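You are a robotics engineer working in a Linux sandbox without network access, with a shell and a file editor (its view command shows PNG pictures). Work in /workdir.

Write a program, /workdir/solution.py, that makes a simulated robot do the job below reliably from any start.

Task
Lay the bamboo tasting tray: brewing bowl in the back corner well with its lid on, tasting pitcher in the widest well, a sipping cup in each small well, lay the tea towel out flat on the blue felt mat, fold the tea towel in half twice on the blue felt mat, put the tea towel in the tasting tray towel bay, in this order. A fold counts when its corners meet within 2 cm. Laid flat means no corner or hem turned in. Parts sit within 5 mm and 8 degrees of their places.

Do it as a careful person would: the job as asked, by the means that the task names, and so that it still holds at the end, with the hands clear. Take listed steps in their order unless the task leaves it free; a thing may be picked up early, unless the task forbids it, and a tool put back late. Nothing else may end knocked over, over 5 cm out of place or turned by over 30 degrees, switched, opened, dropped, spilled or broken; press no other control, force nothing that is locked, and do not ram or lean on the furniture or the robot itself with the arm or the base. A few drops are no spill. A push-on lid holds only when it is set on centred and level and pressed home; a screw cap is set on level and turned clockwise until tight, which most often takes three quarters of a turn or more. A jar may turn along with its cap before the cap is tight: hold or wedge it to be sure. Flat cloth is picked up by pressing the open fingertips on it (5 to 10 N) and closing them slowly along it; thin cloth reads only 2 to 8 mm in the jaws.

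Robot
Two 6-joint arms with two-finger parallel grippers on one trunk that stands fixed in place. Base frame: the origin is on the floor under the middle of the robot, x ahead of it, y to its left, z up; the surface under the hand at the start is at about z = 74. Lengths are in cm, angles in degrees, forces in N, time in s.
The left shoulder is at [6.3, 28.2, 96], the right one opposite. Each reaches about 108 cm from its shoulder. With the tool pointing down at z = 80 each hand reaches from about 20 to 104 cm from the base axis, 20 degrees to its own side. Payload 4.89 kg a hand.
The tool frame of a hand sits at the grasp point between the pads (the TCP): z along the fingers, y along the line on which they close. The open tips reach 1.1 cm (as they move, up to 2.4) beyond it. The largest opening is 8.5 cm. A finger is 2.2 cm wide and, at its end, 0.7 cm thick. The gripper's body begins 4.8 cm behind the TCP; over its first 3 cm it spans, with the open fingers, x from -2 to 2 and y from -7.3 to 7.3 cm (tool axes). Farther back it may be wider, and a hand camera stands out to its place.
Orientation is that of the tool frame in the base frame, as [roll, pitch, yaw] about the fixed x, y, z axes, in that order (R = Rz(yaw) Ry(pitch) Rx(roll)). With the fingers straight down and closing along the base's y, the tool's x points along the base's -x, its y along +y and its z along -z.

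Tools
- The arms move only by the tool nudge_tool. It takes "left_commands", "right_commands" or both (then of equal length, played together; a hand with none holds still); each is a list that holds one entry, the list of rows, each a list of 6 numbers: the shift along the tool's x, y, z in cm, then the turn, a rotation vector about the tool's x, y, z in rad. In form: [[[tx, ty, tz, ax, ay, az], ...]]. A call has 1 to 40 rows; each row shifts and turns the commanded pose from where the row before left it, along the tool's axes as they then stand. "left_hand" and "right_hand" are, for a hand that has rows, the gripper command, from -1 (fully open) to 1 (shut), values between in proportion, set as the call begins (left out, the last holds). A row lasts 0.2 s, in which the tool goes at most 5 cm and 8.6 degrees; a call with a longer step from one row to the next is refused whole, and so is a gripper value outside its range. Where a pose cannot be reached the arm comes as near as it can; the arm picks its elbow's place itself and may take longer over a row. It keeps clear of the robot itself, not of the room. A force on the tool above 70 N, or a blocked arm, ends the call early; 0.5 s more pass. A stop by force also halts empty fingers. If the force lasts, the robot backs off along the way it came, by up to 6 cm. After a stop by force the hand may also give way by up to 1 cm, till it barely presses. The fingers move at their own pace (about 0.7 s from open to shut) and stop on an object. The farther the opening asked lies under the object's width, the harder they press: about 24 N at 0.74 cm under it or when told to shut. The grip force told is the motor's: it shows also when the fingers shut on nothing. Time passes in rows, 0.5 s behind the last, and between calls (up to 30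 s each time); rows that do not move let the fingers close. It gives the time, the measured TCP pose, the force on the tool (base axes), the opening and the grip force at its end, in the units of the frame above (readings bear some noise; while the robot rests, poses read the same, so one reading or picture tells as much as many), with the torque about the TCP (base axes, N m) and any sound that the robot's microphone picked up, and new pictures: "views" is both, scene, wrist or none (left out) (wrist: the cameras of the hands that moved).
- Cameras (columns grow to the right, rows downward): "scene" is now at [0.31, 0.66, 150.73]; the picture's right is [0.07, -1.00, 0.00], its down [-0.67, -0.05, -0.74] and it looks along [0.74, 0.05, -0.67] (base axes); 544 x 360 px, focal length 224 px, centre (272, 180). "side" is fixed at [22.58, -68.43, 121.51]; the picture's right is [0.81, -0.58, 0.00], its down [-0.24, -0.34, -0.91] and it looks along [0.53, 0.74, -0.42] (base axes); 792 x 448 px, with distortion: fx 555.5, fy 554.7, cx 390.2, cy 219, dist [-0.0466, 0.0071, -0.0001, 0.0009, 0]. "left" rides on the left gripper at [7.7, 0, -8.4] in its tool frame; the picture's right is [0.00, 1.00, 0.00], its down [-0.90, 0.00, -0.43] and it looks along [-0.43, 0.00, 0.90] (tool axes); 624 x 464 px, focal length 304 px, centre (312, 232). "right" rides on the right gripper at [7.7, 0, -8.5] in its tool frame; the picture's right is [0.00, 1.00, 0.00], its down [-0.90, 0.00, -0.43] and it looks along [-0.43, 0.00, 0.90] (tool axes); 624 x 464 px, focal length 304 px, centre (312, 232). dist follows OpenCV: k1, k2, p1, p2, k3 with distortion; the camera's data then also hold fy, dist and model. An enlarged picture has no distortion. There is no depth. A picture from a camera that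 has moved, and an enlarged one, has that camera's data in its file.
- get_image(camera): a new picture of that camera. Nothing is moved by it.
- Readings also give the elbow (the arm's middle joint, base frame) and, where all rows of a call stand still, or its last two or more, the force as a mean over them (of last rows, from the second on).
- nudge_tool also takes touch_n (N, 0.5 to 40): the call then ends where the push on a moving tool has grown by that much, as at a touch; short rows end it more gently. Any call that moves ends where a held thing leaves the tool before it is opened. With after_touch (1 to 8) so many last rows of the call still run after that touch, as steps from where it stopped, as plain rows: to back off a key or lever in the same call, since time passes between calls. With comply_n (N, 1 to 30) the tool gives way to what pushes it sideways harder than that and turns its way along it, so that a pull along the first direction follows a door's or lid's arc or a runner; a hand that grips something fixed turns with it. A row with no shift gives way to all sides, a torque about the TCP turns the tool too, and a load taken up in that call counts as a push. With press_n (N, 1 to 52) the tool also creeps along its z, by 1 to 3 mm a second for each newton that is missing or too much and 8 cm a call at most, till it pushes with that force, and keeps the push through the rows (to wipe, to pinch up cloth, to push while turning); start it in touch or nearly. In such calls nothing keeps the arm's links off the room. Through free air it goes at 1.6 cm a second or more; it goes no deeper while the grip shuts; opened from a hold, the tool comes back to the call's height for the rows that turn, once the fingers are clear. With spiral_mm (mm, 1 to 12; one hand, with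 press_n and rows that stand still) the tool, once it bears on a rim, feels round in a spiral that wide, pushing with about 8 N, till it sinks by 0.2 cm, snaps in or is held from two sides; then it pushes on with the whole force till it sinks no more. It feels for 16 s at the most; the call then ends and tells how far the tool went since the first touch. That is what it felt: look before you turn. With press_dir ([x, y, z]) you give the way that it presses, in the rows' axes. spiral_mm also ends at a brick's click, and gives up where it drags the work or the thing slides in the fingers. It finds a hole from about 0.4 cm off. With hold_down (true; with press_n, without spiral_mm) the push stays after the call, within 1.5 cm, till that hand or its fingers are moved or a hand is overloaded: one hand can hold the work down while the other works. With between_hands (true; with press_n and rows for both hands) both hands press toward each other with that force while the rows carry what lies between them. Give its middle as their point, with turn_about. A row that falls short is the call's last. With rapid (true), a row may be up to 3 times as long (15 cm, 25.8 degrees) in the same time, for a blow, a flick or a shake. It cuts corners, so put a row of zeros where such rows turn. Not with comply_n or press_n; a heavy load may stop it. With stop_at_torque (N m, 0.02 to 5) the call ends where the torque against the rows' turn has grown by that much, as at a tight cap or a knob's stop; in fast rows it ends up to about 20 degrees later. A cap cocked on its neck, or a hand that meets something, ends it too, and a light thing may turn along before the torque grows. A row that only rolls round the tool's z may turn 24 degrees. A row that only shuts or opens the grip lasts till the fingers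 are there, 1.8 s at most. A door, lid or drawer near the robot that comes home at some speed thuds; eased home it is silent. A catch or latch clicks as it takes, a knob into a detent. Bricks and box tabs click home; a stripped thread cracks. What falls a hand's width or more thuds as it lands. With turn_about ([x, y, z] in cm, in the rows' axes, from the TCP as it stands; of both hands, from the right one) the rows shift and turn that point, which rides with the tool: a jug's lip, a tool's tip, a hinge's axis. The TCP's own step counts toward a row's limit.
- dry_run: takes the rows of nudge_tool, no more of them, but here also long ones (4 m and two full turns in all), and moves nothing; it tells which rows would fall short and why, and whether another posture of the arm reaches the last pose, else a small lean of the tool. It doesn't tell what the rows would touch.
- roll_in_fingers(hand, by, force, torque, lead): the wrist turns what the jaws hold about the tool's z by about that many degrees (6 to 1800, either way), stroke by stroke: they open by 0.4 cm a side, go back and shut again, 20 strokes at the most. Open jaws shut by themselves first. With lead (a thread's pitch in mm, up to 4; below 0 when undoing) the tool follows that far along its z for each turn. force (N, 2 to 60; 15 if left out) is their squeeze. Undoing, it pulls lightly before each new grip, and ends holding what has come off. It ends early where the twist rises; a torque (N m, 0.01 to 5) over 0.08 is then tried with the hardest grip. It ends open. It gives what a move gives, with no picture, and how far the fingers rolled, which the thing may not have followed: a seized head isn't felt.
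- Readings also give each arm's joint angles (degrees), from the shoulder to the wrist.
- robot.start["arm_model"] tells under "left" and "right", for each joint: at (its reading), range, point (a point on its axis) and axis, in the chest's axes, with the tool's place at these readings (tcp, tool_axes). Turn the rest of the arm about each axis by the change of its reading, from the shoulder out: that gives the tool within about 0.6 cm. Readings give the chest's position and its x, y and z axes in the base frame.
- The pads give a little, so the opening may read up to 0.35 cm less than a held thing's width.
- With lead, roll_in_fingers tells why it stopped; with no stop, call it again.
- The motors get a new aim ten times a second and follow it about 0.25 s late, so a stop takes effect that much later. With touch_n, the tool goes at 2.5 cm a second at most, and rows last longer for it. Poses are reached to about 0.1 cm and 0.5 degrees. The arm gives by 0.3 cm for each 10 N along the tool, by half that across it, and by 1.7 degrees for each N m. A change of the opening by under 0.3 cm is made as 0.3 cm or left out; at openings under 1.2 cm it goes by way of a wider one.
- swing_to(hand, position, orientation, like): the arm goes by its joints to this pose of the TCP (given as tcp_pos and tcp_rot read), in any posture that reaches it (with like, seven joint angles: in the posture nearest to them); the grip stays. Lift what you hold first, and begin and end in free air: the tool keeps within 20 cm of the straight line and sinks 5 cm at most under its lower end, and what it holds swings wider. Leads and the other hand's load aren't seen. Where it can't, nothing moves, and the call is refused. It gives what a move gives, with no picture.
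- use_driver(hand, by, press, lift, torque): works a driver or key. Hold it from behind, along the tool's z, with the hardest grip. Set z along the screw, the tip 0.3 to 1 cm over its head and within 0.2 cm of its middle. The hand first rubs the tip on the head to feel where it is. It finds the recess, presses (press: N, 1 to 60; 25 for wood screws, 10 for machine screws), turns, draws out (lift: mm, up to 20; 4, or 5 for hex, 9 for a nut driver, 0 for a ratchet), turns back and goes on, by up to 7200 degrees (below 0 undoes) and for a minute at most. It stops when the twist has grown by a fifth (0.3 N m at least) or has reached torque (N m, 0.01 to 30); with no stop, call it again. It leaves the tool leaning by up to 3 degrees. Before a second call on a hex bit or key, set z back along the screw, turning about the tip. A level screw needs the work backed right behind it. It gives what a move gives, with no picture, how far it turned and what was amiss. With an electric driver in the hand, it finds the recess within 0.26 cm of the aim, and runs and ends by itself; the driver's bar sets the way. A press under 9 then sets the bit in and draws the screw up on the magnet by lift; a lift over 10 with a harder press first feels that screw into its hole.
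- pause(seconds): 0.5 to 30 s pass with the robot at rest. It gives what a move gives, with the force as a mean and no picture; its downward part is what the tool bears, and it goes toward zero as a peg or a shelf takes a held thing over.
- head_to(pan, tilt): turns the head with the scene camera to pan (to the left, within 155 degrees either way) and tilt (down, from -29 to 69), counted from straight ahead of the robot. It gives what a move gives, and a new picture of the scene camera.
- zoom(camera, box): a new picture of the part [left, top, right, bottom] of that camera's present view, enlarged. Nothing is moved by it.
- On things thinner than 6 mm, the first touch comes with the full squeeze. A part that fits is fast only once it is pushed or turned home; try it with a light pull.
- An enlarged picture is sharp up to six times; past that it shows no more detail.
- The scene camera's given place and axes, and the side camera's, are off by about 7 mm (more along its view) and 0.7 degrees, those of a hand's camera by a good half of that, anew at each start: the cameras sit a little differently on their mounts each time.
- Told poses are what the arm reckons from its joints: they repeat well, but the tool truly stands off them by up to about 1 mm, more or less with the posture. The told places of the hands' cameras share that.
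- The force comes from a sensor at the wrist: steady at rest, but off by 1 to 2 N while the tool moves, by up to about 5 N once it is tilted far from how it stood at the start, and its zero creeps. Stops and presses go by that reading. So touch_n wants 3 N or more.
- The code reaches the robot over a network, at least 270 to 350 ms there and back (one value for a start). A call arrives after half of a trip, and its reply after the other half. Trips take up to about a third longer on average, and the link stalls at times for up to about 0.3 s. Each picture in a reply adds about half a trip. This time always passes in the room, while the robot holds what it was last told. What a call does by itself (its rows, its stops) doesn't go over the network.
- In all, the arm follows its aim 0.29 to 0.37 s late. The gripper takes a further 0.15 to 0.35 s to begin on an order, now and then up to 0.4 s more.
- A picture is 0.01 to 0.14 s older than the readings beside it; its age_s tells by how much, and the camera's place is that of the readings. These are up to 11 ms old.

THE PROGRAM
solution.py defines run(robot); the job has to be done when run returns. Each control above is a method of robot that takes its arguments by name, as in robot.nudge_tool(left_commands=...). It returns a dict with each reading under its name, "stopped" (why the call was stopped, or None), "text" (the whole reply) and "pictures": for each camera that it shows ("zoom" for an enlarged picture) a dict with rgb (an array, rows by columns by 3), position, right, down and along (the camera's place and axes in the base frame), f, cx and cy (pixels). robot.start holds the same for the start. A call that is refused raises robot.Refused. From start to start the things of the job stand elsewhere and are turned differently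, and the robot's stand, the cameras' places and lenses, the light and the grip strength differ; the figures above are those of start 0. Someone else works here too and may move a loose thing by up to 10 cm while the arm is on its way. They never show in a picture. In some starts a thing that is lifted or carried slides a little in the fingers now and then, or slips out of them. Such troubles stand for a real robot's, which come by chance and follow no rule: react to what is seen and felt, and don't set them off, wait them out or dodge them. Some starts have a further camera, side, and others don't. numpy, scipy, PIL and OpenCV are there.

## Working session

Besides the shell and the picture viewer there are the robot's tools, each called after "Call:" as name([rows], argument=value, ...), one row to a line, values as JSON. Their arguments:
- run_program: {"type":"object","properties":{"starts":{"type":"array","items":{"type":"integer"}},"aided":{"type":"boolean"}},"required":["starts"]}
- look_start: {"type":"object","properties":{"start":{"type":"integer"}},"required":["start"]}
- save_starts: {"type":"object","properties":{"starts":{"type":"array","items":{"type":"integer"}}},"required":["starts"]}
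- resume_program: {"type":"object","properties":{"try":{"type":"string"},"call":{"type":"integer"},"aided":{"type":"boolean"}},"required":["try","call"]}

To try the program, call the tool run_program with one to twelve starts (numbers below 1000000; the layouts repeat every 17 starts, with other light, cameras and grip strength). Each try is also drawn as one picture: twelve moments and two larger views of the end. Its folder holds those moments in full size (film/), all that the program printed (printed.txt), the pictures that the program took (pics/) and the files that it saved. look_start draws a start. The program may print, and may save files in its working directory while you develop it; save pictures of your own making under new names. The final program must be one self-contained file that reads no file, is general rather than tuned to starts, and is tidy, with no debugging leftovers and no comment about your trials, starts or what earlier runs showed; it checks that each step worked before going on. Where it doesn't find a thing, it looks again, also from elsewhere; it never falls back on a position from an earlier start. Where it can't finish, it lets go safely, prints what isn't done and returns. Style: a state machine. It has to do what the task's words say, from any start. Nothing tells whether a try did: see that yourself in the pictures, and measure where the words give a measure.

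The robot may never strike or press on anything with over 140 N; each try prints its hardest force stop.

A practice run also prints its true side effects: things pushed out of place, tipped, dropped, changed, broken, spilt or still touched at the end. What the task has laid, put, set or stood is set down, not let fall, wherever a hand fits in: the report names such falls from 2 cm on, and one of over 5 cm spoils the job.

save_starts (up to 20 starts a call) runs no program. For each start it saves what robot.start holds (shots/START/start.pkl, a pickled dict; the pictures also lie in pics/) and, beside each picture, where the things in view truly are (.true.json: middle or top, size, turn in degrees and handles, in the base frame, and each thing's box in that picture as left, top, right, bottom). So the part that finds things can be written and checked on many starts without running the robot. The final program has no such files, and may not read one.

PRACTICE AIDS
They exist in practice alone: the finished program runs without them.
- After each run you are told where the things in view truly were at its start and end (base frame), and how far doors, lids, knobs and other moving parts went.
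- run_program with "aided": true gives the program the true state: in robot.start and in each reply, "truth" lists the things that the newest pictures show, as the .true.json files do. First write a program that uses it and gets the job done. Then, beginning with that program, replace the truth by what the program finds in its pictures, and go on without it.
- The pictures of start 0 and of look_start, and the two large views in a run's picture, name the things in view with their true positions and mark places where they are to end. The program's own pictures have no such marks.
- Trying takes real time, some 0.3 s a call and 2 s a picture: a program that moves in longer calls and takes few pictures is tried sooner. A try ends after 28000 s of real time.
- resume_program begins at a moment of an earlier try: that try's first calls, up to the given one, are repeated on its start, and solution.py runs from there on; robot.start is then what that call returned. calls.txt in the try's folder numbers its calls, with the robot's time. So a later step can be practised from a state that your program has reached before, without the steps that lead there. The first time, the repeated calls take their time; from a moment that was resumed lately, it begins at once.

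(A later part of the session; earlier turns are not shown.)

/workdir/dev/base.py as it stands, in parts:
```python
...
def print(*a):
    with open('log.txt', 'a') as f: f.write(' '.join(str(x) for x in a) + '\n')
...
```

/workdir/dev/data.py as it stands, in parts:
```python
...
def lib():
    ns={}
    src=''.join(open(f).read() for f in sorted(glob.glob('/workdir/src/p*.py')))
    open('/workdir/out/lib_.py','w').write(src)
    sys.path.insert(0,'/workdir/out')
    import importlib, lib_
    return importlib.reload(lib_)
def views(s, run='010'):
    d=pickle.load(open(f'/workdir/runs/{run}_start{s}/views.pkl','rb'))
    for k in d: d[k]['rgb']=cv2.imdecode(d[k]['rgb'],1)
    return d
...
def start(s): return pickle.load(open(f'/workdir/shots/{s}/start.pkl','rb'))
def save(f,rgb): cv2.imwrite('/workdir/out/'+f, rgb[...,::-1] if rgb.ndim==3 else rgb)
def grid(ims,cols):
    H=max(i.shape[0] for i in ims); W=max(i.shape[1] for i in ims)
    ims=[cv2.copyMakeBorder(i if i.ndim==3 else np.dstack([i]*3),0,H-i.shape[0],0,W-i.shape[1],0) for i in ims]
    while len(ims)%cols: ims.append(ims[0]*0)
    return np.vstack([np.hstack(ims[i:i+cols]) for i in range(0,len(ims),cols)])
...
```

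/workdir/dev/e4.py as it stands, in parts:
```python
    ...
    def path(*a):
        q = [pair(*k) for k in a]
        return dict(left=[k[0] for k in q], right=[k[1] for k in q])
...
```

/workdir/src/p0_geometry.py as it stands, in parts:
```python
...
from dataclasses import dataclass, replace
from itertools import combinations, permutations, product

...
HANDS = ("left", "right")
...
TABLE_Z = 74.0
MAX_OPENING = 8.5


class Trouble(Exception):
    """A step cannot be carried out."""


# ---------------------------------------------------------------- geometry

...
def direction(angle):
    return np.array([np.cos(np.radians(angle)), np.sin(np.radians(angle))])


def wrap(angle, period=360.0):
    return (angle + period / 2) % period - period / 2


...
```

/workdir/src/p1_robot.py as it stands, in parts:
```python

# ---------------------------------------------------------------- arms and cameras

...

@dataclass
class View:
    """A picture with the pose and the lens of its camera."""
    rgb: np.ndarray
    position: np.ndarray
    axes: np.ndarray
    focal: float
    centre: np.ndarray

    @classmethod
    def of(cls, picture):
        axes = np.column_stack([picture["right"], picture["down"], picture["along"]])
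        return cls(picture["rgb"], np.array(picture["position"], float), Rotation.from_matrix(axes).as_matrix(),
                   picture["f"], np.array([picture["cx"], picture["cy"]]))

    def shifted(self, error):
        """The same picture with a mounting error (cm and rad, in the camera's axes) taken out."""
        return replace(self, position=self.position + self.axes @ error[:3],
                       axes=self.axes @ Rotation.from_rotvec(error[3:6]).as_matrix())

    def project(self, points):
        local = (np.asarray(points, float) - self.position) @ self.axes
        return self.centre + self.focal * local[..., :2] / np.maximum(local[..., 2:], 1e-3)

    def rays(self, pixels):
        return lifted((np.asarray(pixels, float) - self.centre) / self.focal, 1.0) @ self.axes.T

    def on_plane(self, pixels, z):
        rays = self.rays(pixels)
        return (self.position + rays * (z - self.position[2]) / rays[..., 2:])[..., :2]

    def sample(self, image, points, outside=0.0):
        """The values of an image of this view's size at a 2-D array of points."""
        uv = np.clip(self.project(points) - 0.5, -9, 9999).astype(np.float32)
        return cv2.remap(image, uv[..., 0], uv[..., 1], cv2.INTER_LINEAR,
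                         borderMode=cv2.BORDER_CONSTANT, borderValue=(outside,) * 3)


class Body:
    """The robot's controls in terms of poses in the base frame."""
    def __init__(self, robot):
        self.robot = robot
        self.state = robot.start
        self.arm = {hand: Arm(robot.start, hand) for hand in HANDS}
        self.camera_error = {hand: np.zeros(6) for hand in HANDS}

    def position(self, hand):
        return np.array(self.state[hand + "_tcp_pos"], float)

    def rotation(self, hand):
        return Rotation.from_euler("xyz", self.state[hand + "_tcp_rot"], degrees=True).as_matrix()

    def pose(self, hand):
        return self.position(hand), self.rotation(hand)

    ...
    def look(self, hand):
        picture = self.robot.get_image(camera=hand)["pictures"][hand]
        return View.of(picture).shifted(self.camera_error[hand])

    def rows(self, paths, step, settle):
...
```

```bash
cd /workdir && python3 - <<'E'
s=open('src/p1_robot.py').read()
s=s.replace('''    centre: np.ndarray

    @classmethod
    def of(cls, picture):
        axes = np.column_stack([picture["right"], picture["down"], picture["along"]])
        return cls(picture["rgb"], np.array(picture["position"], float), Rotation.from_matrix(axes).as_matrix(),
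                   picture["f"], np.array([picture["cx"], picture["cy"]]))
''','''    centre: np.ndarray
    clear: np.ndarray

    @classmethod
    def of(cls, picture, gains):
        axes = np.column_stack([picture["right"], picture["down"], picture["along"]])
        rgb = (picture["rgb"] * gains / 255).astype(np.float32)
        return cls(rgb, np.array(picture["position"], float), Rotation.from_matrix(axes).as_matrix(),
                   picture["f"], np.array([picture["cx"], picture["cy"]]), np.ones(rgb.shape[:2], np.float32))

    def without_fingers(self, position, rotation):
        """The same picture with the open gripper marked as hiding what lies behind it."""
        clear = self.clear.copy()
        boxes = [((-2.6, 2.6), (-7.6, 7.6), (-6.5, -4.2))]
        for side in (-1, 1):
            boxes.append(((-1.5, 1.5), (3.9 * side, 5.5 * side), (-3.5, 1.5)))
            boxes.append(((-2.1, 2.1), (3.7 * side, 7.6 * side), (-5.0, -2.0)))
        for box in boxes:
            corners = self.project(position + np.array(list(product(*box))) @ rotation.T)
            cv2.fillConvexPoly(clear, cv2.convexHull(np.clip(corners, -9999, 9999).astype(np.int32)), 0.0)
        return replace(self, clear=clear)

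    @cached_property
    def hsv(self):
        return cv2.cvtColor(cv2.GaussianBlur(self.rgb, (0, 0), 0.8), cv2.COLOR_RGB2HSV)

    def coloured(self, colour):
        """1 where the picture shows that colour, else 0."""
        hue, spread, saturation = colour
        return ((np.abs(wrap(self.hsv[..., 0] - hue)) < spread) & (self.hsv[..., 1] > saturation)
                & (self.hsv[..., 2] > 0.07)).astype(np.float32)
''')
s=s.replace('''        self.camera_error = {hand: np.zeros(6) for hand in HANDS}
''','''        self.camera_error = {hand: np.zeros(6) for hand in HANDS}
        self.gains = {name: white_balance(picture["rgb"]) for name, picture in robot.start["pictures"].items()}
''')
s=s.replace('''        return View.of(picture).shifted(self.camera_error[hand])
''','''        view = View.of(picture, self.gains[hand]).shifted(self.camera_error[hand])
        return view.without_fingers(*self.pose(hand))
''')
s=s.replace('''@dataclass
class View:''','''def white_balance(rgb):
    """Gains that make the pale, bright parts of a picture grey."""
    colours = rgb[::4, ::4].reshape(-1, 3) + 1.0
    pale = colours[colours.min(1) > 0.68 * colours.max(1)]
    if len(pale) < 200:
        return np.ones(3)
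    pale = pale[pale.sum(1) >= np.percentile(pale.sum(1), 60)]
    return 1 / np.median(pale / pale.mean(1, keepdims=True), 0)


@dataclass
class View:''')
open('src/p1_robot.py','w').write(s)
s=open('src/p0_geometry.py').read()
s=s.replace('from itertools','from functools import cached_property\nfrom itertools')
s=s.replace('''MAX_OPENING = 8.5
''','''MAX_OPENING = 8.5
MAT_Z = TABLE_Z + 0.4

# Colours as hue, spread of the hue and least saturation.
BLUE = (222, 25, 0.25)
BAMBOO = (36, 13, 0.28)
RED = (5, 17, 0.30)
''')
s=s.replace('''# ---------------------------------------------------------------- arms and cameras''','')
s=s.rstrip()+'''


@dataclass
class Rect:
    """A rectangle in the plane; size[0] runs along the heading yaw."""
    centre: np.ndarray
    yaw: float
    size: np.ndarray

    @classmethod
    def around(cls, points):
        """The smallest rectangle round the points, with its yaw within 45 degrees of straight ahead."""
        centre, size, angle = cv2.minAreaRect(np.asarray(points, np.float32))
        yaw = wrap(angle, 90.0)
        return cls(np.array(centre), yaw, np.array(size if round((angle - yaw) / 90) % 2 == 0 else size[::-1]))

    @property
    def axes(self):
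        return np.array([direction(self.yaw), direction(self.yaw + 90)])

    def at(self, *local):
        return self.centre + np.array(local) @ self.axes

    def local(self, points):
        return (np.asarray(points, float)[..., :2] - self.centre) @ self.axes.T

    def outside(self, points):
        """How far the points lie outside the rectangle; negative inside."""
        return (np.abs(self.local(points)) - self.size / 2).max(-1)


'''
open('src/p0_geometry.py','w').write(s)
E
head -5 src/p1_robot.py
cat > src/p2_mat.py <<'E'
# ---------------------------------------------------------------- the mat and the cameras

def largest(mask):
    """The largest connected part of a mask."""
    labels, count = ndimage.label(mask)
    return labels == 1 + np.argmax(np.bincount(labels.ravel(), minlength=2)[1:]) if count else labels > 0


def mat_outline(view):
    """Pixels on the mat's edge, where it borders on the bare table."""
    mat = ndimage.binary_fill_holes(largest(ndimage.binary_opening(view.coloured(BLUE) * view.clear > 0, iterations=2)))
    if mat.sum() < 2000:
        return np.zeros((0, 2))
    light = cv2.GaussianBlur(view.rgb[..., 0], (0, 0), 0.8)
    dark, bright = ndimage.minimum_filter(light, 9), ndimage.maximum_filter(light, 9)
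    rim = ndimage.binary_dilation(mat, iterations=3) & ~ndimage.binary_erosion(mat, iterations=3)
    hidden = (view.clear == 0) | (view.coloured(RED) + view.coloured(BAMBOO) > 0)
    rim &= (bright > 1.6 * dark) & ~ndimage.binary_dilation(hidden, iterations=5, border_value=1)
    level = light - (dark + bright) / 2
    points = []
    for step in np.eye(2, dtype=int):
        following = np.roll(level, -step[::-1], (0, 1))
        rows, columns = np.nonzero(rim & (level * following < 0))
        share = level[rows, columns] / (level - following)[rows, columns]
        points.append(np.column_stack([columns, rows]) + 0.5 + share[:, None] * step)
    return np.vstack(points)


def calibrate(views):
    """A camera's mounting error and the mat, from the mat's outline in views with different headings."""
    outlines = [mat_outline(view)[::3] for view in views]
    if min(map(len, outlines)) < 50:
        return None
    guess = Rect.around(np.vstack([view.on_plane(pixels, MAT_Z) for view, pixels in zip(views, outlines)]))

    def misses(p):
        mat = Rect(p[6:8], p[8], p[9:])
        return np.concatenate([mat.outside(view.shifted(p).on_plane(pixels, MAT_Z))
                               for view, pixels in zip(views, outlines)] + [p[:3] * 0.1, p[3:6] * 6])

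    p = np.r_[np.zeros(6), guess.centre, guess.yaw, guess.size]
    for scale in (0.5, 0.05):
        p = least_squares(misses, p, loss="cauchy", f_scale=scale, x_scale="jac").x
    if np.percentile(np.abs(misses(p)), 75) > 0.12:
        return None
    return p[:6], Rect(p[6:8], p[8], p[9:])


E
cat >> dev/data.py <<'E'
def mk(L,s,d,k,err=np.zeros(6)):
    hand='right' if k[0]=='r' else 'left'
    g=L.white_balance(start(s)['pictures'][hand]['rgb'])
    return L.View.of(d[k],g).shifted(err).without_fingers(*d[k]['tool'])
E
cat > /tmp/a.py <<'E'
import sys,time; sys.path.insert(0,'/workdir/dev')
from data import *
L=lib(); np.set_printoptions(precision=2,suppress=True,linewidth=200)
ims=[]; E={}
for s in S:
    d=views(s)
    for h in 'lr':
        for ks in ((0,1,2,3,4),(0,1,2),(0,3),(1,2,4)):
            t=time.time()
            vs=[mk(L,s,d,f'{h}mat{k}') for k in ks]
            r=L.calibrate(vs)
            if r is None: print(s,h,ks,None); continue
            e,m=r
            res=np.concatenate([m.outside(v.shifted(e).on_plane(L.mat_outline(v),74.4)) for v in vs])
            print(s,h,str(ks).ljust(16),e[:3],np.degrees(e[3:]),m.centre,round(m.yaw,2),m.size,'res %.3f %.3f'%tuple(np.percentile(abs(res),[50,90])),round(time.time()-t,1))
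            if len(ks)==5: E[s,h]=e
    v=mk(L,s,d,'lmat0',E[s,'l']); im=np.clip(v.rgb*255*(0.6+0.4*v.clear[...,None]),0,255).astype(np.uint8); im[...,1]+= (40*(1-v.clear)).astype(np.uint8)
    for u in L.mat_outline(v).astype(int): im[u[1],u[0]]=(255,255,0)
    ims.append(im)
pickle.dump(E,open('/workdir/out/E.pkl','wb'))
save('m.png',grid(ims[:6],3))
E
python3 /tmp/a.py
```

```text
# ---------------------------------------------------------------- arms and cameras

class Arm:
0 l (0, 1, 2, 3, 4)  [-0.64  0.13  0.49] [-0.01 -0.35  0.56] [80.93 -5.54] -0.16 [35.96 34.98] res 0.008 0.021 0.5
0 l (0, 1, 2)        [-0.62 -1.25  5.98] [-0.02 -0.08  0.  ] [80.37 -4.98] 0.47 [30.51 29.69] res 0.006 0.017 0.3
0 l (0, 3)           [-0.73  0.13  0.52] [-0.04 -0.14  0.15] [80.99 -5.53] 0.31 [35.94 34.95] res 0.006 0.016 0.2
0 l (1, 2, 4)        [-0.75  0.12  0.45] [-0.05  0.04 -0.25] [80.99 -5.49] 0.75 [36.   35.04] res 0.007 0.020 0.3
0 r (0, 1, 2, 3, 4)  [ 0.1   0.01 -0.74] [-0.26  0.15  0.49] [80.99 -5.45] -0.3 [35.95 34.95] res 0.006 0.020 0.5
0 r (0, 1, 2)        [ 0.02 -0.25  0.32] [-0.25  0.34  0.12] [80.89 -5.49] 0.11 [34.93 33.98] res 0.006 0.020 0.3
0 r (0, 3)           [-0.09 -0.1  -0.7 ] [-0.26  0.29  0.37] [80.89 -5.54] -0.14 [35.87 34.89] res 0.005 0.018 0.2
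0 r (1, 2, 4)        [ 0.07  0.01 -0.79] [-0.27  0.31  0.03] [80.97 -5.41] 0.18 [36.   35.02] res 0.006 0.020 0.3
1 l (0, 1, 2, 3, 4)  [ 0.22 -0.38  0.18] [-0.02 -0.21  0.19] [80.94 -5.51] -0.14 [35.94 34.97] res 0.008 0.028 0.5
1 l (0, 1, 2)        [ 0.22 -0.41  0.06] [-0.09 -0.18  0.1 ] [80.96 -5.51] -0.05 [36.05 35.07] res 0.010 0.031 0.3
1 l (0, 3)           [ 0.16 -0.37  0.26] [-0.02 -0.11  0.16] [80.95 -5.5 ] -0.06 [35.84 34.87] res 0.006 0.016 0.2
1 l (1, 2, 4)        [ 0.32 -0.42  0.15] [-0.07 -0.52  0.85] [80.9  -5.55] -0.88 [35.96 34.99] res 0.007 0.021 0.3
1 r (0, 1, 2, 3, 4)  [ 0.21 -0.27 -0.77] [-0.12  0.12 -0.12] [81.09 -5.39] 0.26 [35.93 34.92] res 0.009 0.028 0.5
1 r (0, 1, 2)        [ 0.25 -0.49  0.19] [-0.12 -0.01  0.14] [81.02 -5.47] -0.03 [35.01 34.03] res 0.010 0.031 0.3
1 r (0, 3)           [ 0.07 -0.57 -0.67] [-0.15 -0.09 -0.02] [80.81 -5.71] 0.11 [35.71 34.71] res 0.007 0.017 0.2
1 r (1, 2, 4)        [ 0.21 -0.25 -0.79] [-0.1   0.09 -0.04] [81.1  -5.39] 0.17 [35.95 34.95] res 0.008 0.027 0.3
3 l (0, 1, 2, 3, 4)  [ 0.08  0.03 -0.87] [0.65 0.13 0.57] [80.94 -5.48] -0.54 [35.9 34.9] res 0.009 0.023 0.5
3 l (0, 1, 2)        [-0.08 -2.71 10.64] [ 0.69  0.57 -0.19] [79.75 -4.4 ] 0.32 [24.9  24.23] res 0.007 0.017 0.3
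3 l (0, 3)           [-0.03 -0.28  0.28] [0.62 0.39 0.13] [80.85 -5.34] -0.04 [34.81 33.83] res 0.009 0.020 0.2
3 l (1, 2, 4)        [-0.03  0.05 -0.87] [0.68 0.42 0.08] [80.95 -5.45] 0.02 [35.9 34.9] res 0.007 0.020 0.3
3 r (0, 1, 2, 3, 4)  [-0.48 -0.22  0.73] [ 0.31 -0.03  0.14] [80.9  -5.44] -0.06 [35.92 34.92] res 0.006 0.018 0.5
3 r (0, 1, 2)        [-0.42 -0.79  2.95] [ 0.28 -0.12  0.35] [80.73 -5.6 ] -0.28 [33.7  32.76] res 0.007 0.017 0.3
3 r (0, 3)           [-0.24  0.19  0.27] [ 0.34 -0.11  0.29] [81.13 -5.18] -0.23 [36.67 35.49] res 0.006 0.017 0.2
3 r (1, 2, 4)        [-0.48 -0.39  0.97] [ 0.29  0.03 -0.03] [80.87 -5.45] 0.12 [35.64 34.45] res 0.007 0.018 0.3
4 l (0, 1, 2, 3, 4)  [12.51 -1.05 31.13] [-0.5   0.29  0.2 ] [83.9  11.26] -0.09 [8.28 8.05] res 0.003 0.008 0.6
4 l (0, 1, 2)        [11.93 -1.36 30.07] [-0.48  0.32  0.18] [83.43 10.57] -0.06 [9.1  8.85] res 0.003 0.009 0.4
4 l (0, 3)           [12.42 -1.   31.11] [-0.45  0.35  0.16] [83.94 11.18] -0.05 [8.32 8.09] res 0.003 0.008 0.3
4 l (1, 2, 4)        [ 0.   -0.   41.43] [-0. -0. -0.] [86.52 -0.02] 13.0 [0.01 0.01] res 0.001 0.001 0.4
4 r (0, 1, 2, 3, 4)  [0.89 0.04 0.2 ] [-0.32 -2.99  5.71] [81.18 -5.8 ] -5.96 [35.85 34.87] res 0.009 0.023 0.5
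4 r (0, 1, 2)        [ 0.07 -3.83 15.68] [-0.3  -0.37 -0.05] [79.71 -6.54] 0.4 [20.65 20.09] res 0.008 0.017 0.3
4 r (0, 3)           [ 0.07 -0.11  0.34] [-0.35 -0.24 -0.1 ] [80.91 -5.47] 0.49 [35.58 34.68] res 0.007 0.019 0.2
4 r (1, 2, 4)        [1.3  0.15 0.01] [-0.32 -4.31  8.5 ] [81.29 -5.97] -9.06 [36.05 35.08] res 0.008 0.020 0.3
5 l (0, 1, 2, 3, 4)  [ 1.95 -3.24 31.1 ] [-0.32  0.35  0.04] [81.61  0.74] 0.67 [7.49 7.29] res 0.008 0.015 0.5
5 l (0, 1, 2)        [ 2.65 -4.16 38.17] [-0.05  0.02  0.01] [81.66  2.36] 0.56 [0.88 0.86] res 0.006 0.014 0.3
5 l (0, 3)           [ 0.12 -5.77 38.06] [-0.  0.  0.] [79.93 -0.05] 0.53 [0.3 0.3] res 0.000 0.001 0.2
5 l (1, 2, 4)        [ 5.7  -2.54 37.38] [-0.19  0.16  0.08] [83.23  5.22] 0.55 [2.25 2.19] res 0.002 0.006 0.3
5 r (0, 1, 2, 3, 4)  [ 0.2  -0.79  2.76] [-0.03  0.    0.23] [80.93 -5.71] 0.26 [33.48 32.54] res 0.012 0.030 0.5
5 r (0, 1, 2)        [ 0.12 -3.83 15.47] [0.04 0.07 0.23] [79.84 -6.56] 0.28 [20.97 20.4 ] res 0.009 0.024 0.3
5 r (0, 3)           [ 0.15 -5.71 23.27] [ 0.06 -0.02 -0.02] [79.18 -7.07] 0.49 [13.3 12.9] res 0.007 0.016 0.2
5 r (1, 2, 4)        [ 0.13 -0.25  0.03] [-0.15  0.13  0.15] [81.16 -5.51] 0.36 [36.11 35.09] res 0.009 0.025 0.3
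10 l (0, 1, 2, 3, 4)  [ 0.43  0.46 -0.19] [-0.15  0.21 -0.76] [80.99 -5.59] 0.49 [35.92 34.94] res 0.010 0.026 0.5
10 l (0, 1, 2)        [0.51 0.39 0.13] [-0.14 -0.09 -0.15] [80.91 -5.61] -0.19 [35.61 34.64] res 0.011 0.027 0.3
10 l (0, 3)           [ 0.15 -8.1  33.08] [-0.39 -0.16 -0.07] [77.39 -2.38] -0.29 [3.5 3.4] res 0.002 0.005 0.2
10 l (1, 2, 4)        [ 0.52  0.42 -0.17] [-0.21 -0.1  -0.1 ] [80.93 -5.63] -0.23 [35.88 34.9 ] res 0.008 0.022 0.3
10 r (0, 1, 2, 3, 4)  [ 0.02  0.01 -0.04] [ 0.2  -0.31 -0.33] [80.96 -5.6 ] 0.1 [35.98 34.97] res 0.009 0.025 0.5
10 r (0, 1, 2)        [ 0.05 -0.07  0.19] [ 0.17 -0.42 -0.07] [80.96 -5.63] -0.18 [35.76 34.75] res 0.008 0.024 0.3
10 r (0, 3)           [-0.06 -0.06  0.07] [ 0.3  -0.4   0.07] [80.83 -5.71] -0.32 [35.81 34.85] res 0.006 0.021 0.2
10 r (1, 2, 4)        [ 0.07 -0.   -0.02] [ 0.19 -0.42 -0.11] [80.97 -5.61] -0.14 [35.97 34.94] res 0.007 0.023 0.3
11 l (0, 1, 2, 3, 4)  [ 0.04  0.32 -0.37] [ 0.09 -0.36  0.22] [80.9  -5.53] -0.32 [35.91 34.94] res 0.009 0.024 0.5
11 l (0, 1, 2)        [-0.07 -7.88 32.27] [0.1  0.21 0.08] [77.33 -2.41] 0.02 [4.25 4.13] res 0.006 0.014 0.3
11 l (0, 3)           [-0.03  0.36 -0.37] [ 0.16 -0.26  0.07] [80.9  -5.54] -0.14 [35.9  34.93] res 0.007 0.019 0.2
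11 l (1, 2, 4)        [ 0.19  0.35 -0.37] [ 0.12 -1.    1.76] [80.8  -5.64] -1.99 [35.92 34.95] res 0.007 0.019 0.3
11 r (0, 1, 2, 3, 4)  [ 0.54 -0.21 -0.35] [-0.04 -0.41  0.09] [80.92 -5.61] -0.23 [35.82 34.8 ] res 0.011 0.032 0.5
11 r (0, 1, 2)        [-5.1   0.08  9.63] [ -0.3   25.14 -53.38] [77.59 -5.15] 59.02 [27.28 26.52] res 0.007 0.019 0.5
11 r (0, 3)           [ 0.09 -0.52 -0.15] [ 0.01 -0.23 -0.02] [80.57 -5.97] -0.07 [35.48 34.53] res 0.006 0.018 0.2
11 r (1, 2, 4)        [ 0.51 -0.25 -0.4 ] [-0.06 -0.32 -0.09] [80.92 -5.59] -0.02 [35.84 34.83] res 0.008 0.024 0.3
12 l (0, 1, 2, 3, 4)  [ 0.07 -0.13 -0.28] [-0.08  0.19 -0.26] [81.01 -5.6 ] -0.3 [35.97 34.98] res 0.011 0.035 0.5
12 l (0, 1, 2)        [ 0.01 -9.   36.66] [0. 0. 0.] [76.98 -2.05] -3.73 [0.02 0.05] res 0.001 0.002 0.3
12 l (0, 3)           [ 0.1 -0.1 -0.3] [-0.06  0.17 -0.35] [81.03 -5.63] -0.22 [36.01 35.01] res 0.007 0.022 0.2
12 l (1, 2, 4)        [ 0.18 -0.12 -0.29] [-0.07 -0.15  0.42] [80.97 -5.63] -1.07 [35.98 35.  ] res 0.007 0.024 0.3
12 r (0, 1, 2, 3, 4)  [-0.18 -0.2  -0.55] [-0.04 -0.14 -0.13] [80.97 -5.51] -0.24 [35.94 34.96] res 0.008 0.025 0.5
12 r (0, 1, 2)        [-0.16 -1.46  4.71] [-0.05 -0.15 -0.  ] [80.55 -5.87] -0.37 [30.87 30.03] res 0.008 0.025 0.3
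12 r (0, 3)           [-0.11 -0.11 -0.58] [-0.04 -0.11 -0.03] [81.07 -5.39] -0.32 [36.01 35.02] res 0.006 0.019 0.2
12 r (1, 2, 4)        [-0.18 -0.22 -0.53] [-0.05 -0.15 -0.03] [80.97 -5.53] -0.34 [35.91 34.91] res 0.008 0.028 0.3
```

View /workdir/out/m.png

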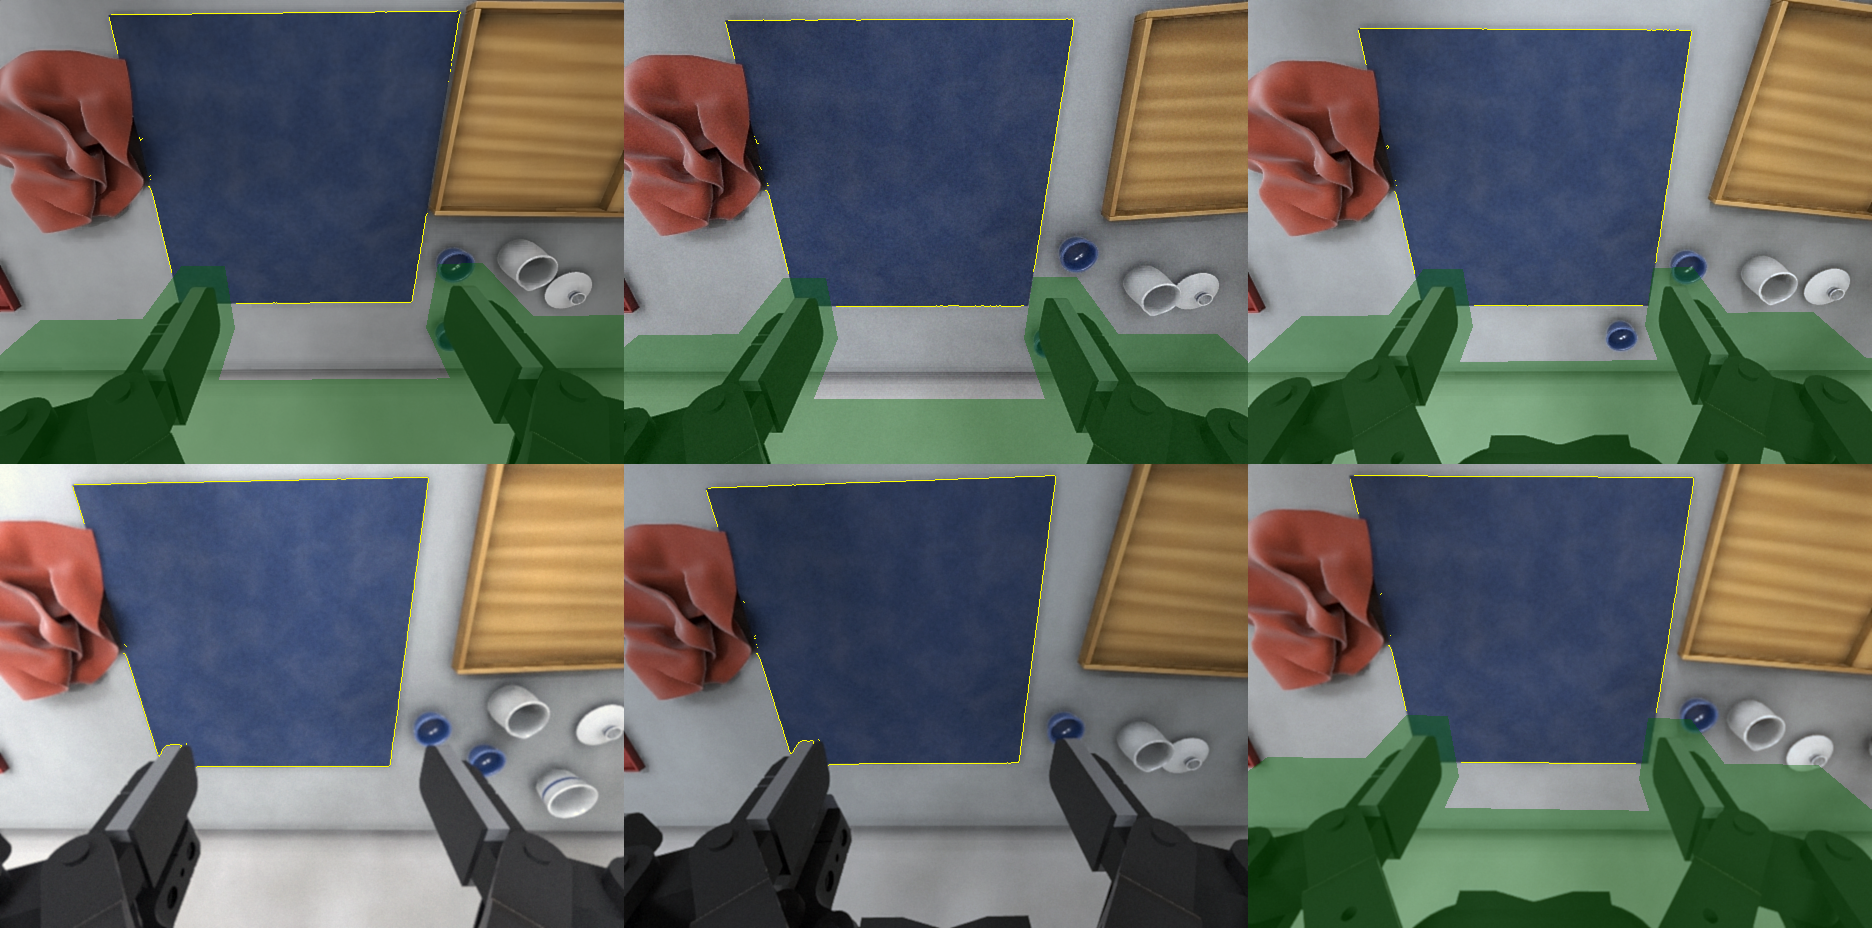

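```bash
cd /workdir && python3 - <<'E'
s=open('src/p2_mat.py').read()
a=s.index('    def misses(p):'); b=s.index('    return p[:6], Rect')
s=s[:a]+'''    def misses(p):
        """The outline's distances from the rectangle, as angles of view."""
        mat = Rect(p[6:8], p[8], p[9:])
        moved = [view.shifted(p) for view in views]
        return np.concatenate([mat.outside(view.on_plane(pixels, MAT_Z)) / (view.position[2] - MAT_Z)
                               for view, pixels in zip(moved, outlines)])

    def cost(p, tolerance):
        fit = tolerance * np.tanh(misses(p) / tolerance)
        return np.r_[fit / 0.0007 * np.sqrt(8 * len(views) / len(fit)), p[:3] / 0.5, p[3:6] / 0.007]

    p = np.r_[np.zeros(6), guess.centre, guess.yaw, guess.size]
    for tolerance in (0.05, 0.01, 0.003):
        p = least_squares(cost, p, args=(tolerance,), x_scale="jac").x
    if np.percentile(np.abs(misses(p)), 75) > 0.004:
        return None
'''+s[b:]
open('src/p2_mat.py','w').write(s)
s=open('src/p1_robot.py').read()
s=s.replace('''[((-2.6, 2.6), (-7.6, 7.6), (-6.5, -4.2))]''','''[((-2.0, 2.0), (-7.6, 7.6), (-6.5, -4.7))]''')
s=s.replace('''((-1.5, 1.5), (3.9 * side, 5.5 * side), (-3.5, 1.5))''','''((-1.4, 1.4), (4.0 * side, 5.3 * side), (-3.5, 1.4))''')
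s=s.replace('''((-2.1, 2.1), (3.7 * side, 7.6 * side), (-5.0, -2.0))''','''((-1.7, 1.7), (3.7 * side, 7.6 * side), (-5.0, -3.0))''')
open('src/p1_robot.py','w').write(s)
E
sed -i 's/((0,1,2,3,4),(0,1,2),(0,3),(1,2,4))/((0,1,2,3,4),(0,1,3),(1,3,4))/' /tmp/a.py; python3 /tmp/a.py
```

```text
0 l (0, 1, 2, 3, 4)  [-0.67  0.13  0.48] [-0.01 -0.29  0.51] [80.94 -5.53] -0.08 [35.97 34.99] res 0.008 0.025 0.5
0 l (0, 1, 3)        [-0.71  0.12  0.51] [-0.04 -0.2   0.29] [80.97 -5.52] 0.15 [35.94 34.96] res 0.006 0.021 0.3
0 l (1, 3, 4)        [-0.69  0.13  0.48] [-0.03 -0.24  0.37] [80.96 -5.54] 0.08 [35.98 34.99] res 0.007 0.027 0.3
0 r (0, 1, 2, 3, 4)  [ 0.07  0.   -0.73] [-0.25  0.19  0.46] [80.99 -5.45] -0.25 [35.93 34.93] res 0.006 0.022 0.5
0 r (0, 1, 3)        [ 0.04  0.01 -0.71] [-0.24  0.24  0.4 ] [80.99 -5.44] -0.18 [35.91 34.93] res 0.006 0.019 0.3
0 r (1, 3, 4)        [ 0.06  0.01 -0.73] [-0.24  0.21  0.41] [80.99 -5.46] -0.2 [35.93 34.93] res 0.006 0.019 0.3
1 l (0, 1, 2, 3, 4)  [ 0.22 -0.37  0.22] [ 0.02 -0.21  0.15] [80.95 -5.5 ] -0.11 [35.9 34.9] res 0.010 0.032 0.6
1 l (0, 1, 3)        [ 0.2  -0.38  0.2 ] [-0.01 -0.19  0.27] [80.93 -5.5 ] -0.21 [35.91 34.93] res 0.009 0.030 0.3
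1 l (1, 3, 4)        [ 0.19 -0.37  0.14] [ 0.02 -0.1  -0.19] [81.   -5.51] 0.26 [36.   35.03] res 0.006 0.021 0.3
1 r (0, 1, 2, 3, 4)  [ 0.26 -0.27 -0.75] [-0.12  0.03 -0.07] [81.09 -5.4 ] 0.17 [35.9  34.91] res 0.012 0.032 0.5
1 r (0, 1, 3)        [ 0.22 -0.31 -0.74] [-0.15  0.05  0.16] [81.07 -5.4 ] -0.03 [35.89 34.91] res 0.009 0.025 0.3
1 r (1, 3, 4)        [ 0.25 -0.27 -0.78] [-0.1   0.04 -0.02] [81.09 -5.4 ] 0.13 [35.93 34.95] res 0.010 0.028 0.3
3 l (0, 1, 2, 3, 4)  [ 0.03  0.02 -0.87] [0.65 0.29 0.24] [80.96 -5.46] -0.17 [35.9 34.9] res 0.009 0.024 0.5
3 l (0, 1, 3)        [ 0.01 -0.19 -0.03] [0.64 0.33 0.14] [80.87 -5.37] -0.07 [35.1  34.12] res 0.010 0.023 0.3
3 l (1, 3, 4)        [ 0.01  0.01 -0.83] [0.64 0.35 0.15] [80.94 -5.45] -0.06 [35.85 34.84] res 0.008 0.022 0.3
3 r (0, 1, 2, 3, 4)  [-0.49 -0.23  0.75] [ 0.31 -0.01  0.11] [80.9  -5.43] -0.03 [35.89 34.88] res 0.009 0.021 0.5
3 r (0, 1, 3)        [-0.46 -0.2   0.71] [ 0.32 -0.04  0.09] [80.91 -5.44] -0.03 [35.95 34.95] res 0.007 0.020 0.3
3 r (1, 3, 4)        [-0.52 -0.22  0.74] [ 0.32  0.07 -0.08] [80.91 -5.44] 0.18 [35.92 34.9 ] res 0.007 0.019 0.3
4 l (0, 1, 2, 3, 4)  [-0.43 -0.39  0.22] [-0.51  0.22  0.2 ] [80.3  -5.95] -0.11 [36.27 35.27] res 0.010 0.140 0.5
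4 l (0, 1, 3)        [-0.41 -0.41  0.22] [-0.5   0.2   0.17] [80.27 -5.97] -0.11 [36.27 35.26] res 0.017 0.154 0.3
4 l (1, 3, 4)        [-0.  0. -0.] [-0.51  0.25  0.15] [80.68 -5.57] -0.04 [36.63 35.63] res 0.007 0.023 0.3
4 r (0, 1, 2, 3, 4)  [ 0.04  0.04 -0.04] [-0.33 -0.22 -0.05] [80.94 -5.45] 0.43 [36.06 35.07] res 0.009 0.026 0.5
4 r (0, 1, 3)        [0.03 0.04 0.03] [-0.32 -0.19 -0.09] [80.94 -5.46] 0.47 [36. 35.] res 0.008 0.022 0.3
4 r (1, 3, 4)        [0.02 0.07 0.01] [-0.29 -0.17 -0.08] [80.94 -5.46] 0.47 [36.02 35.04] res 0.008 0.019 0.3
5 l (0, 1, 2, 3, 4)  [-0.03  0.25  0.03] [-0.32  0.29  0.16] [80.88 -5.33] 0.54 [36.23 35.23] res 0.011 0.028 0.5
5 l (0, 1, 3)        [-0.    0.22  0.03] [-0.31  0.28  0.16] [80.84 -5.3 ] 0.54 [36.22 35.23] res 0.010 0.025 0.3
5 l (1, 3, 4)        [ 0.11 -0.11 -0.02] [-0.3   0.31  0.14] [80.48 -5.16] 0.56 [36.1  35.11] res 0.008 0.022 0.3
5 r (0, 1, 2, 3, 4)  [ 0.17 -0.11 -0.08] [-0.03  0.11  0.05] [81.16 -5.51] 0.46 [36.27 35.25] res 0.012 0.031 0.5
5 r (0, 1, 3)        [ 0.14 -0.1  -0.01] [0.   0.14 0.07] [81.15 -5.52] 0.46 [36.21 35.2 ] res 0.012 0.032 0.3
5 r (1, 3, 4)        [ 0.12 -0.21 -0.11] [-0.13  0.16  0.08] [81.17 -5.5 ] 0.44 [36.24 35.22] res 0.012 0.031 0.3
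10 l (0, 1, 2, 3, 4)  [ 0.48  0.46 -0.19] [-0.15 -0.04 -0.16] [80.95 -5.64] -0.16 [35.92 34.93] res 0.011 0.027 0.5
10 l (0, 1, 3)        [0.5  0.41 0.05] [-0.13 -0.09 -0.09] [80.92 -5.62] -0.24 [35.68 34.71] res 0.011 0.027 0.3
10 l (1, 3, 4)        [ 0.5   0.43 -0.15] [-0.18 -0.09 -0.09] [80.93 -5.63] -0.23 [35.86 34.87] res 0.009 0.025 0.3
10 r (0, 1, 2, 3, 4)  [ 0.04  0.02 -0.04] [ 0.21 -0.35 -0.26] [80.96 -5.61] 0.02 [35.98 34.99] res 0.012 0.029 0.5
10 r (0, 1, 3)        [0.02 0.01 0.02] [ 0.23 -0.33 -0.18] [80.95 -5.61] -0.05 [35.91 34.93] res 0.011 0.027 0.3
10 r (1, 3, 4)        [0.03 0.01 0.01] [ 0.22 -0.39  0.06] [80.94 -5.62] -0.31 [35.91 34.92] res 0.012 0.027 0.3
11 l (0, 1, 2, 3, 4)  [ 0.03  0.32 -0.33] [ 0.12 -0.33  0.18] [80.9  -5.52] -0.26 [35.87 34.89] res 0.010 0.028 0.5
11 l (0, 1, 3)        [-0.05  0.34 -0.38] [ 0.13 -0.24  0.19] [80.9  -5.52] -0.23 [35.92 34.92] res 0.007 0.020 0.3
11 l (1, 3, 4)        [-0.06  0.35 -0.4 ] [ 0.15 -0.16 -0.13] [80.94 -5.54] 0.11 [35.95 34.99] res 0.006 0.018 0.3
11 r (0, 1, 2, 3, 4)  [ 0.52 -0.21 -0.39] [-0.04 -0.38  0.08] [80.92 -5.6 ] -0.2 [35.85 34.85] res 0.012 0.034 0.5
11 r (0, 1, 3)        [ 0.43 -0.2  -0.3 ] [ 0.   -0.29  0.26] [80.9 -5.6] -0.35 [35.75 34.76] res 0.008 0.025 0.3
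11 r (1, 3, 4)        [ 0.57 -0.2  -0.37] [-0.02 -0.5   0.4 ] [80.91 -5.6 ] -0.55 [35.84 34.82] res 0.008 0.024 0.3
12 l (0, 1, 2, 3, 4)  [ 0.07 -0.13 -0.26] [-0.07  0.19 -0.25] [81.01 -5.59] -0.3 [35.95 34.95] res 0.011 0.038 0.5
12 l (0, 1, 3)        [ 0.13 -0.09 -0.26] [-0.    0.05  0.06] [80.97 -5.62] -0.66 [35.96 34.98] res 0.008 0.026 0.3
12 l (1, 3, 4)        [ 0.11 -0.12 -0.25] [-0.03  0.1  -0.1 ] [80.99 -5.58] -0.48 [35.93 34.92] res 0.007 0.021 0.3
12 r (0, 1, 2, 3, 4)  [-0.18 -0.21 -0.54] [-0.04 -0.13 -0.13] [80.97 -5.51] -0.24 [35.93 34.94] res 0.008 0.027 0.5
12 r (0, 1, 3)        [-0.19 -0.2  -0.53] [-0.03 -0.11 -0.18] [80.97 -5.51] -0.18 [35.92 34.94] res 0.007 0.023 0.3
12 r (1, 3, 4)        [-0.2  -0.2  -0.53] [-0.03 -0.11 -0.12] [80.97 -5.52] -0.24 [35.92 34.92] res 0.007 0.025 0.3
```

View /workdir/out/m.png

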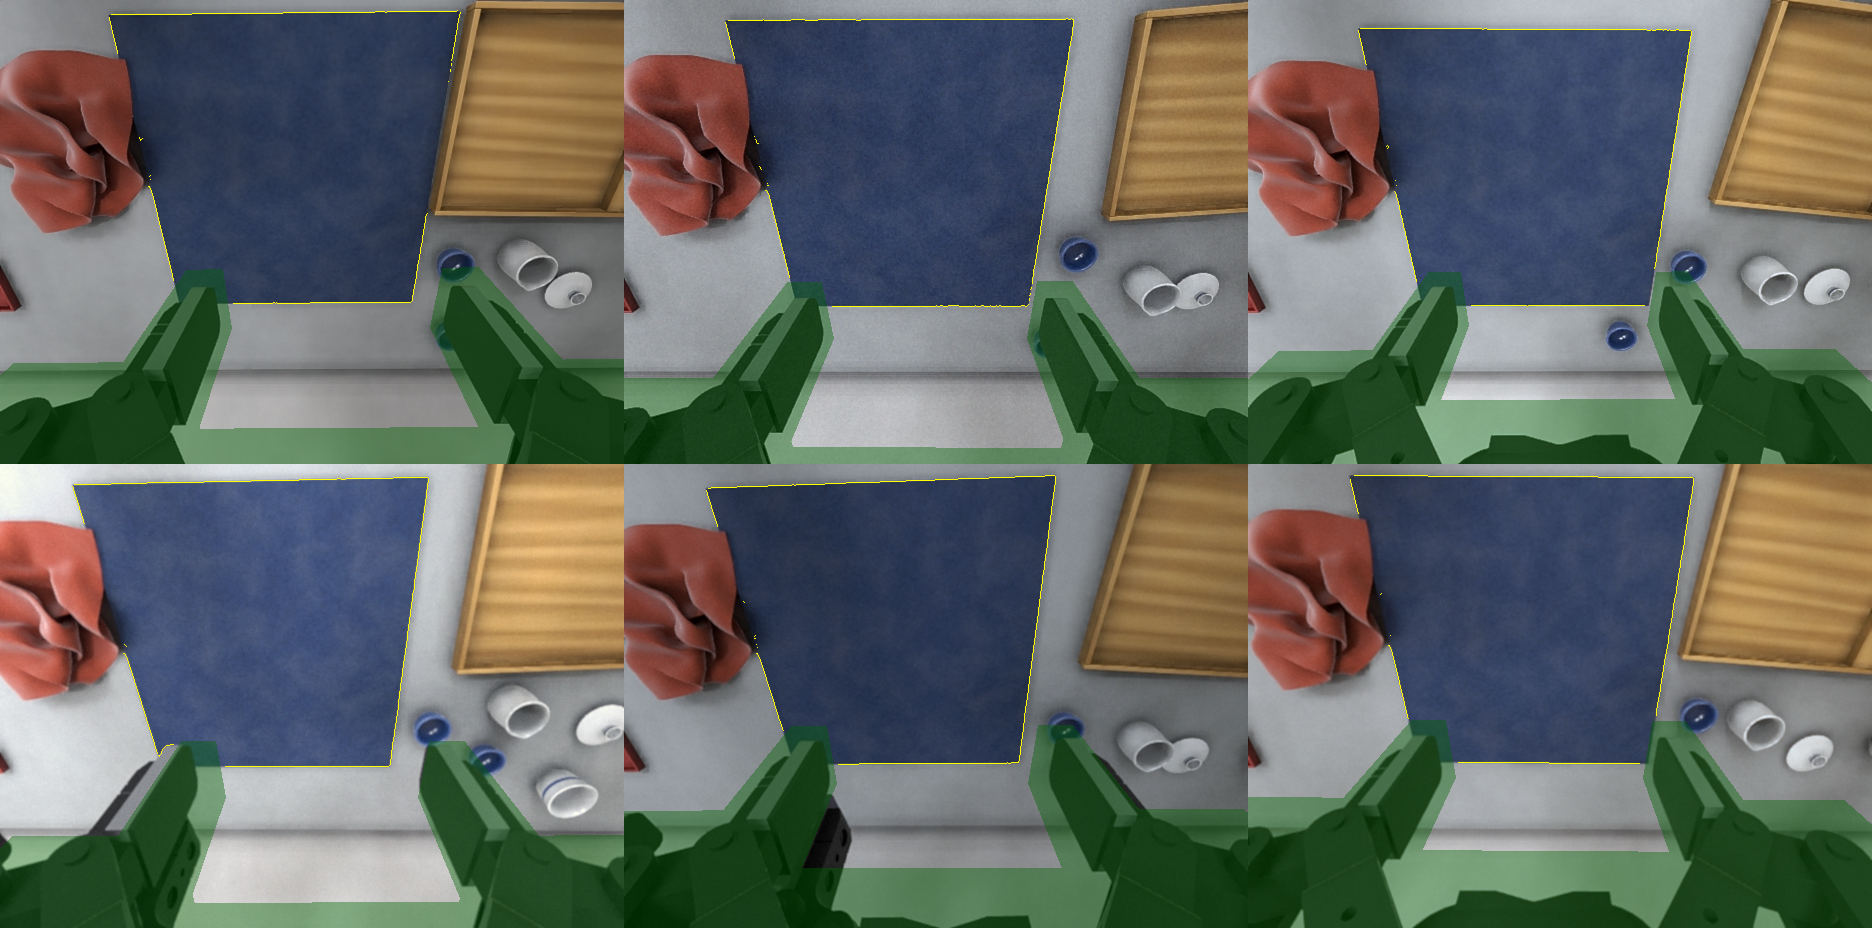

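```bash
cd /workdir && grep -v pic runs/010_start4/log.txt | cut -c1-250 | head -40; cat > /tmp/b.py <<'E'
import sys,time; sys.path.insert(0,'/workdir/dev')
from data import *
d=views(4); e=views(5)
save('m.png',cv2.resize(grid([x[f'{h}mat{k}']['rgb'] for x in (d,e) for h in 'rl' for k in range(5)],5),None,fx=.55,fy=.55,interpolation=cv2.INTER_AREA))
E
python3 /tmp/b.py
```

```text
      tw [[80.0, -33.5, 74.1], [85.5, -37.3, 74.1], [72.6, -39.1, 74.1], [66.9, -22.2, 74.7]] 78.1 0.37
  [1 t=2.1 2s n=6 ] l [62.02, 28.03, 101.97] F[0.3, -0.7, 0.1] w=8.53 g=0.1 r [77.95, -7.96, 102.99] F[0.2, 0.2, 0.1] w=8.53 g=0.1 
  [2 t=3.5 3s n=2 ] r [78.04, -7.99, 103.1] F[-0.1, -0.5, 0.5] w=8.53 g=0.1 
  [4 t=7.5 8s n=12 ] r [78.03, -8.04, 102.94] F[0.2, 0.0, 0.0] w=8.53 g=0.1 
  [6 t=11.7 15s n=23 ] r [78.03, -7.89, 102.94] F[0.5, 0.1, 0.2] w=8.53 g=0.1 
  [8 t=13.5 18s n=11 ] r [78.01, -7.84, 102.86] F[0.6, -0.2, 0.0] w=8.53 g=0.0 
  [10 t=15.3 21s n=22 ] r [78.01, -7.72, 102.76] F[0.1, 0.1, 0.5] w=8.53 g=0.0 
  [12 t=17.0 24s n=21 ] r [77.9, -7.71, 102.74] F[0.4, -0.3, 0.4] w=8.53 g=0.0 
  [13 t=19.6 27s n=9 ] l [75.15, 0.93, 102.87] F[-30.6, 21.9, 0.6] w=8.25 g=0.0 
  [15 t=21.4 31s n=12 ] l [75.16, 0.71, 102.97] F[-29.3, 16.2, -0.5] w=8.4 g=0.0 
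  [17 t=23.2 34s n=12 ] l [75.16, 0.71, 102.97] F[-29.1, 16.5, -0.5] w=8.4 g=0.1 
  [19 t=25.0 38s n=12 ] l [75.16, 0.71, 102.97] F[-29.4, 16.5, -0.5] w=8.4 g=0.1 
  [21 t=26.7 41s n=5 ] l [75.16, 0.71, 102.97] F[-29.2, 16.4, -0.4] w=8.4 g=0.0 
  [23 t=30.1 46s n=9 ] l [73.78, 32.87, 100.93] F[-0.7, -0.7, -0.2] w=8.53 g=0.1 
  [25 t=32.7 49s n=5 ] l [76.03, 43.06, 87.91] F[-0.8, -0.7, 1.0] w=8.53 g=0.0 
  [27 t=36.7 54s n=12 ] l [74.06, 42.95, 88.01] F[0.4, -0.5, 0.3] w=8.53 g=0.2 
  [29 t=42.9 60s n=23 ] l [73.97, 42.0, 88.0] F[0.1, 0.0, 0.1] w=8.53 g=0.0 
  [31 t=46.8 65s n=12 ] l [90.02, 40.1, 92.09] F[0.0, 0.5, -0.6] w=8.53 g=0.0 
  [33 t=49.6 68s n=6 ] l [90.01, 19.99, 91.92] F[0.6, 0.3, -0.7] w=8.53 g=0.0 
  [35 t=53.6 72s n=12 ] l [88.01, 21.99, 91.97] F[0.1, -1.0, 0.2] w=8.53 g=0.0 
  [37 t=57.4 77s n=11 ] l [94.04, 20.01, 92.05] F[0.0, 0.2, -1.1] w=8.53 g=0.0 
  [39 t=60.1 81s n=6 ] l [93.92, 39.99, 91.94] F[0.4, -0.6, -2.1] w=8.53 g=0.0 
```

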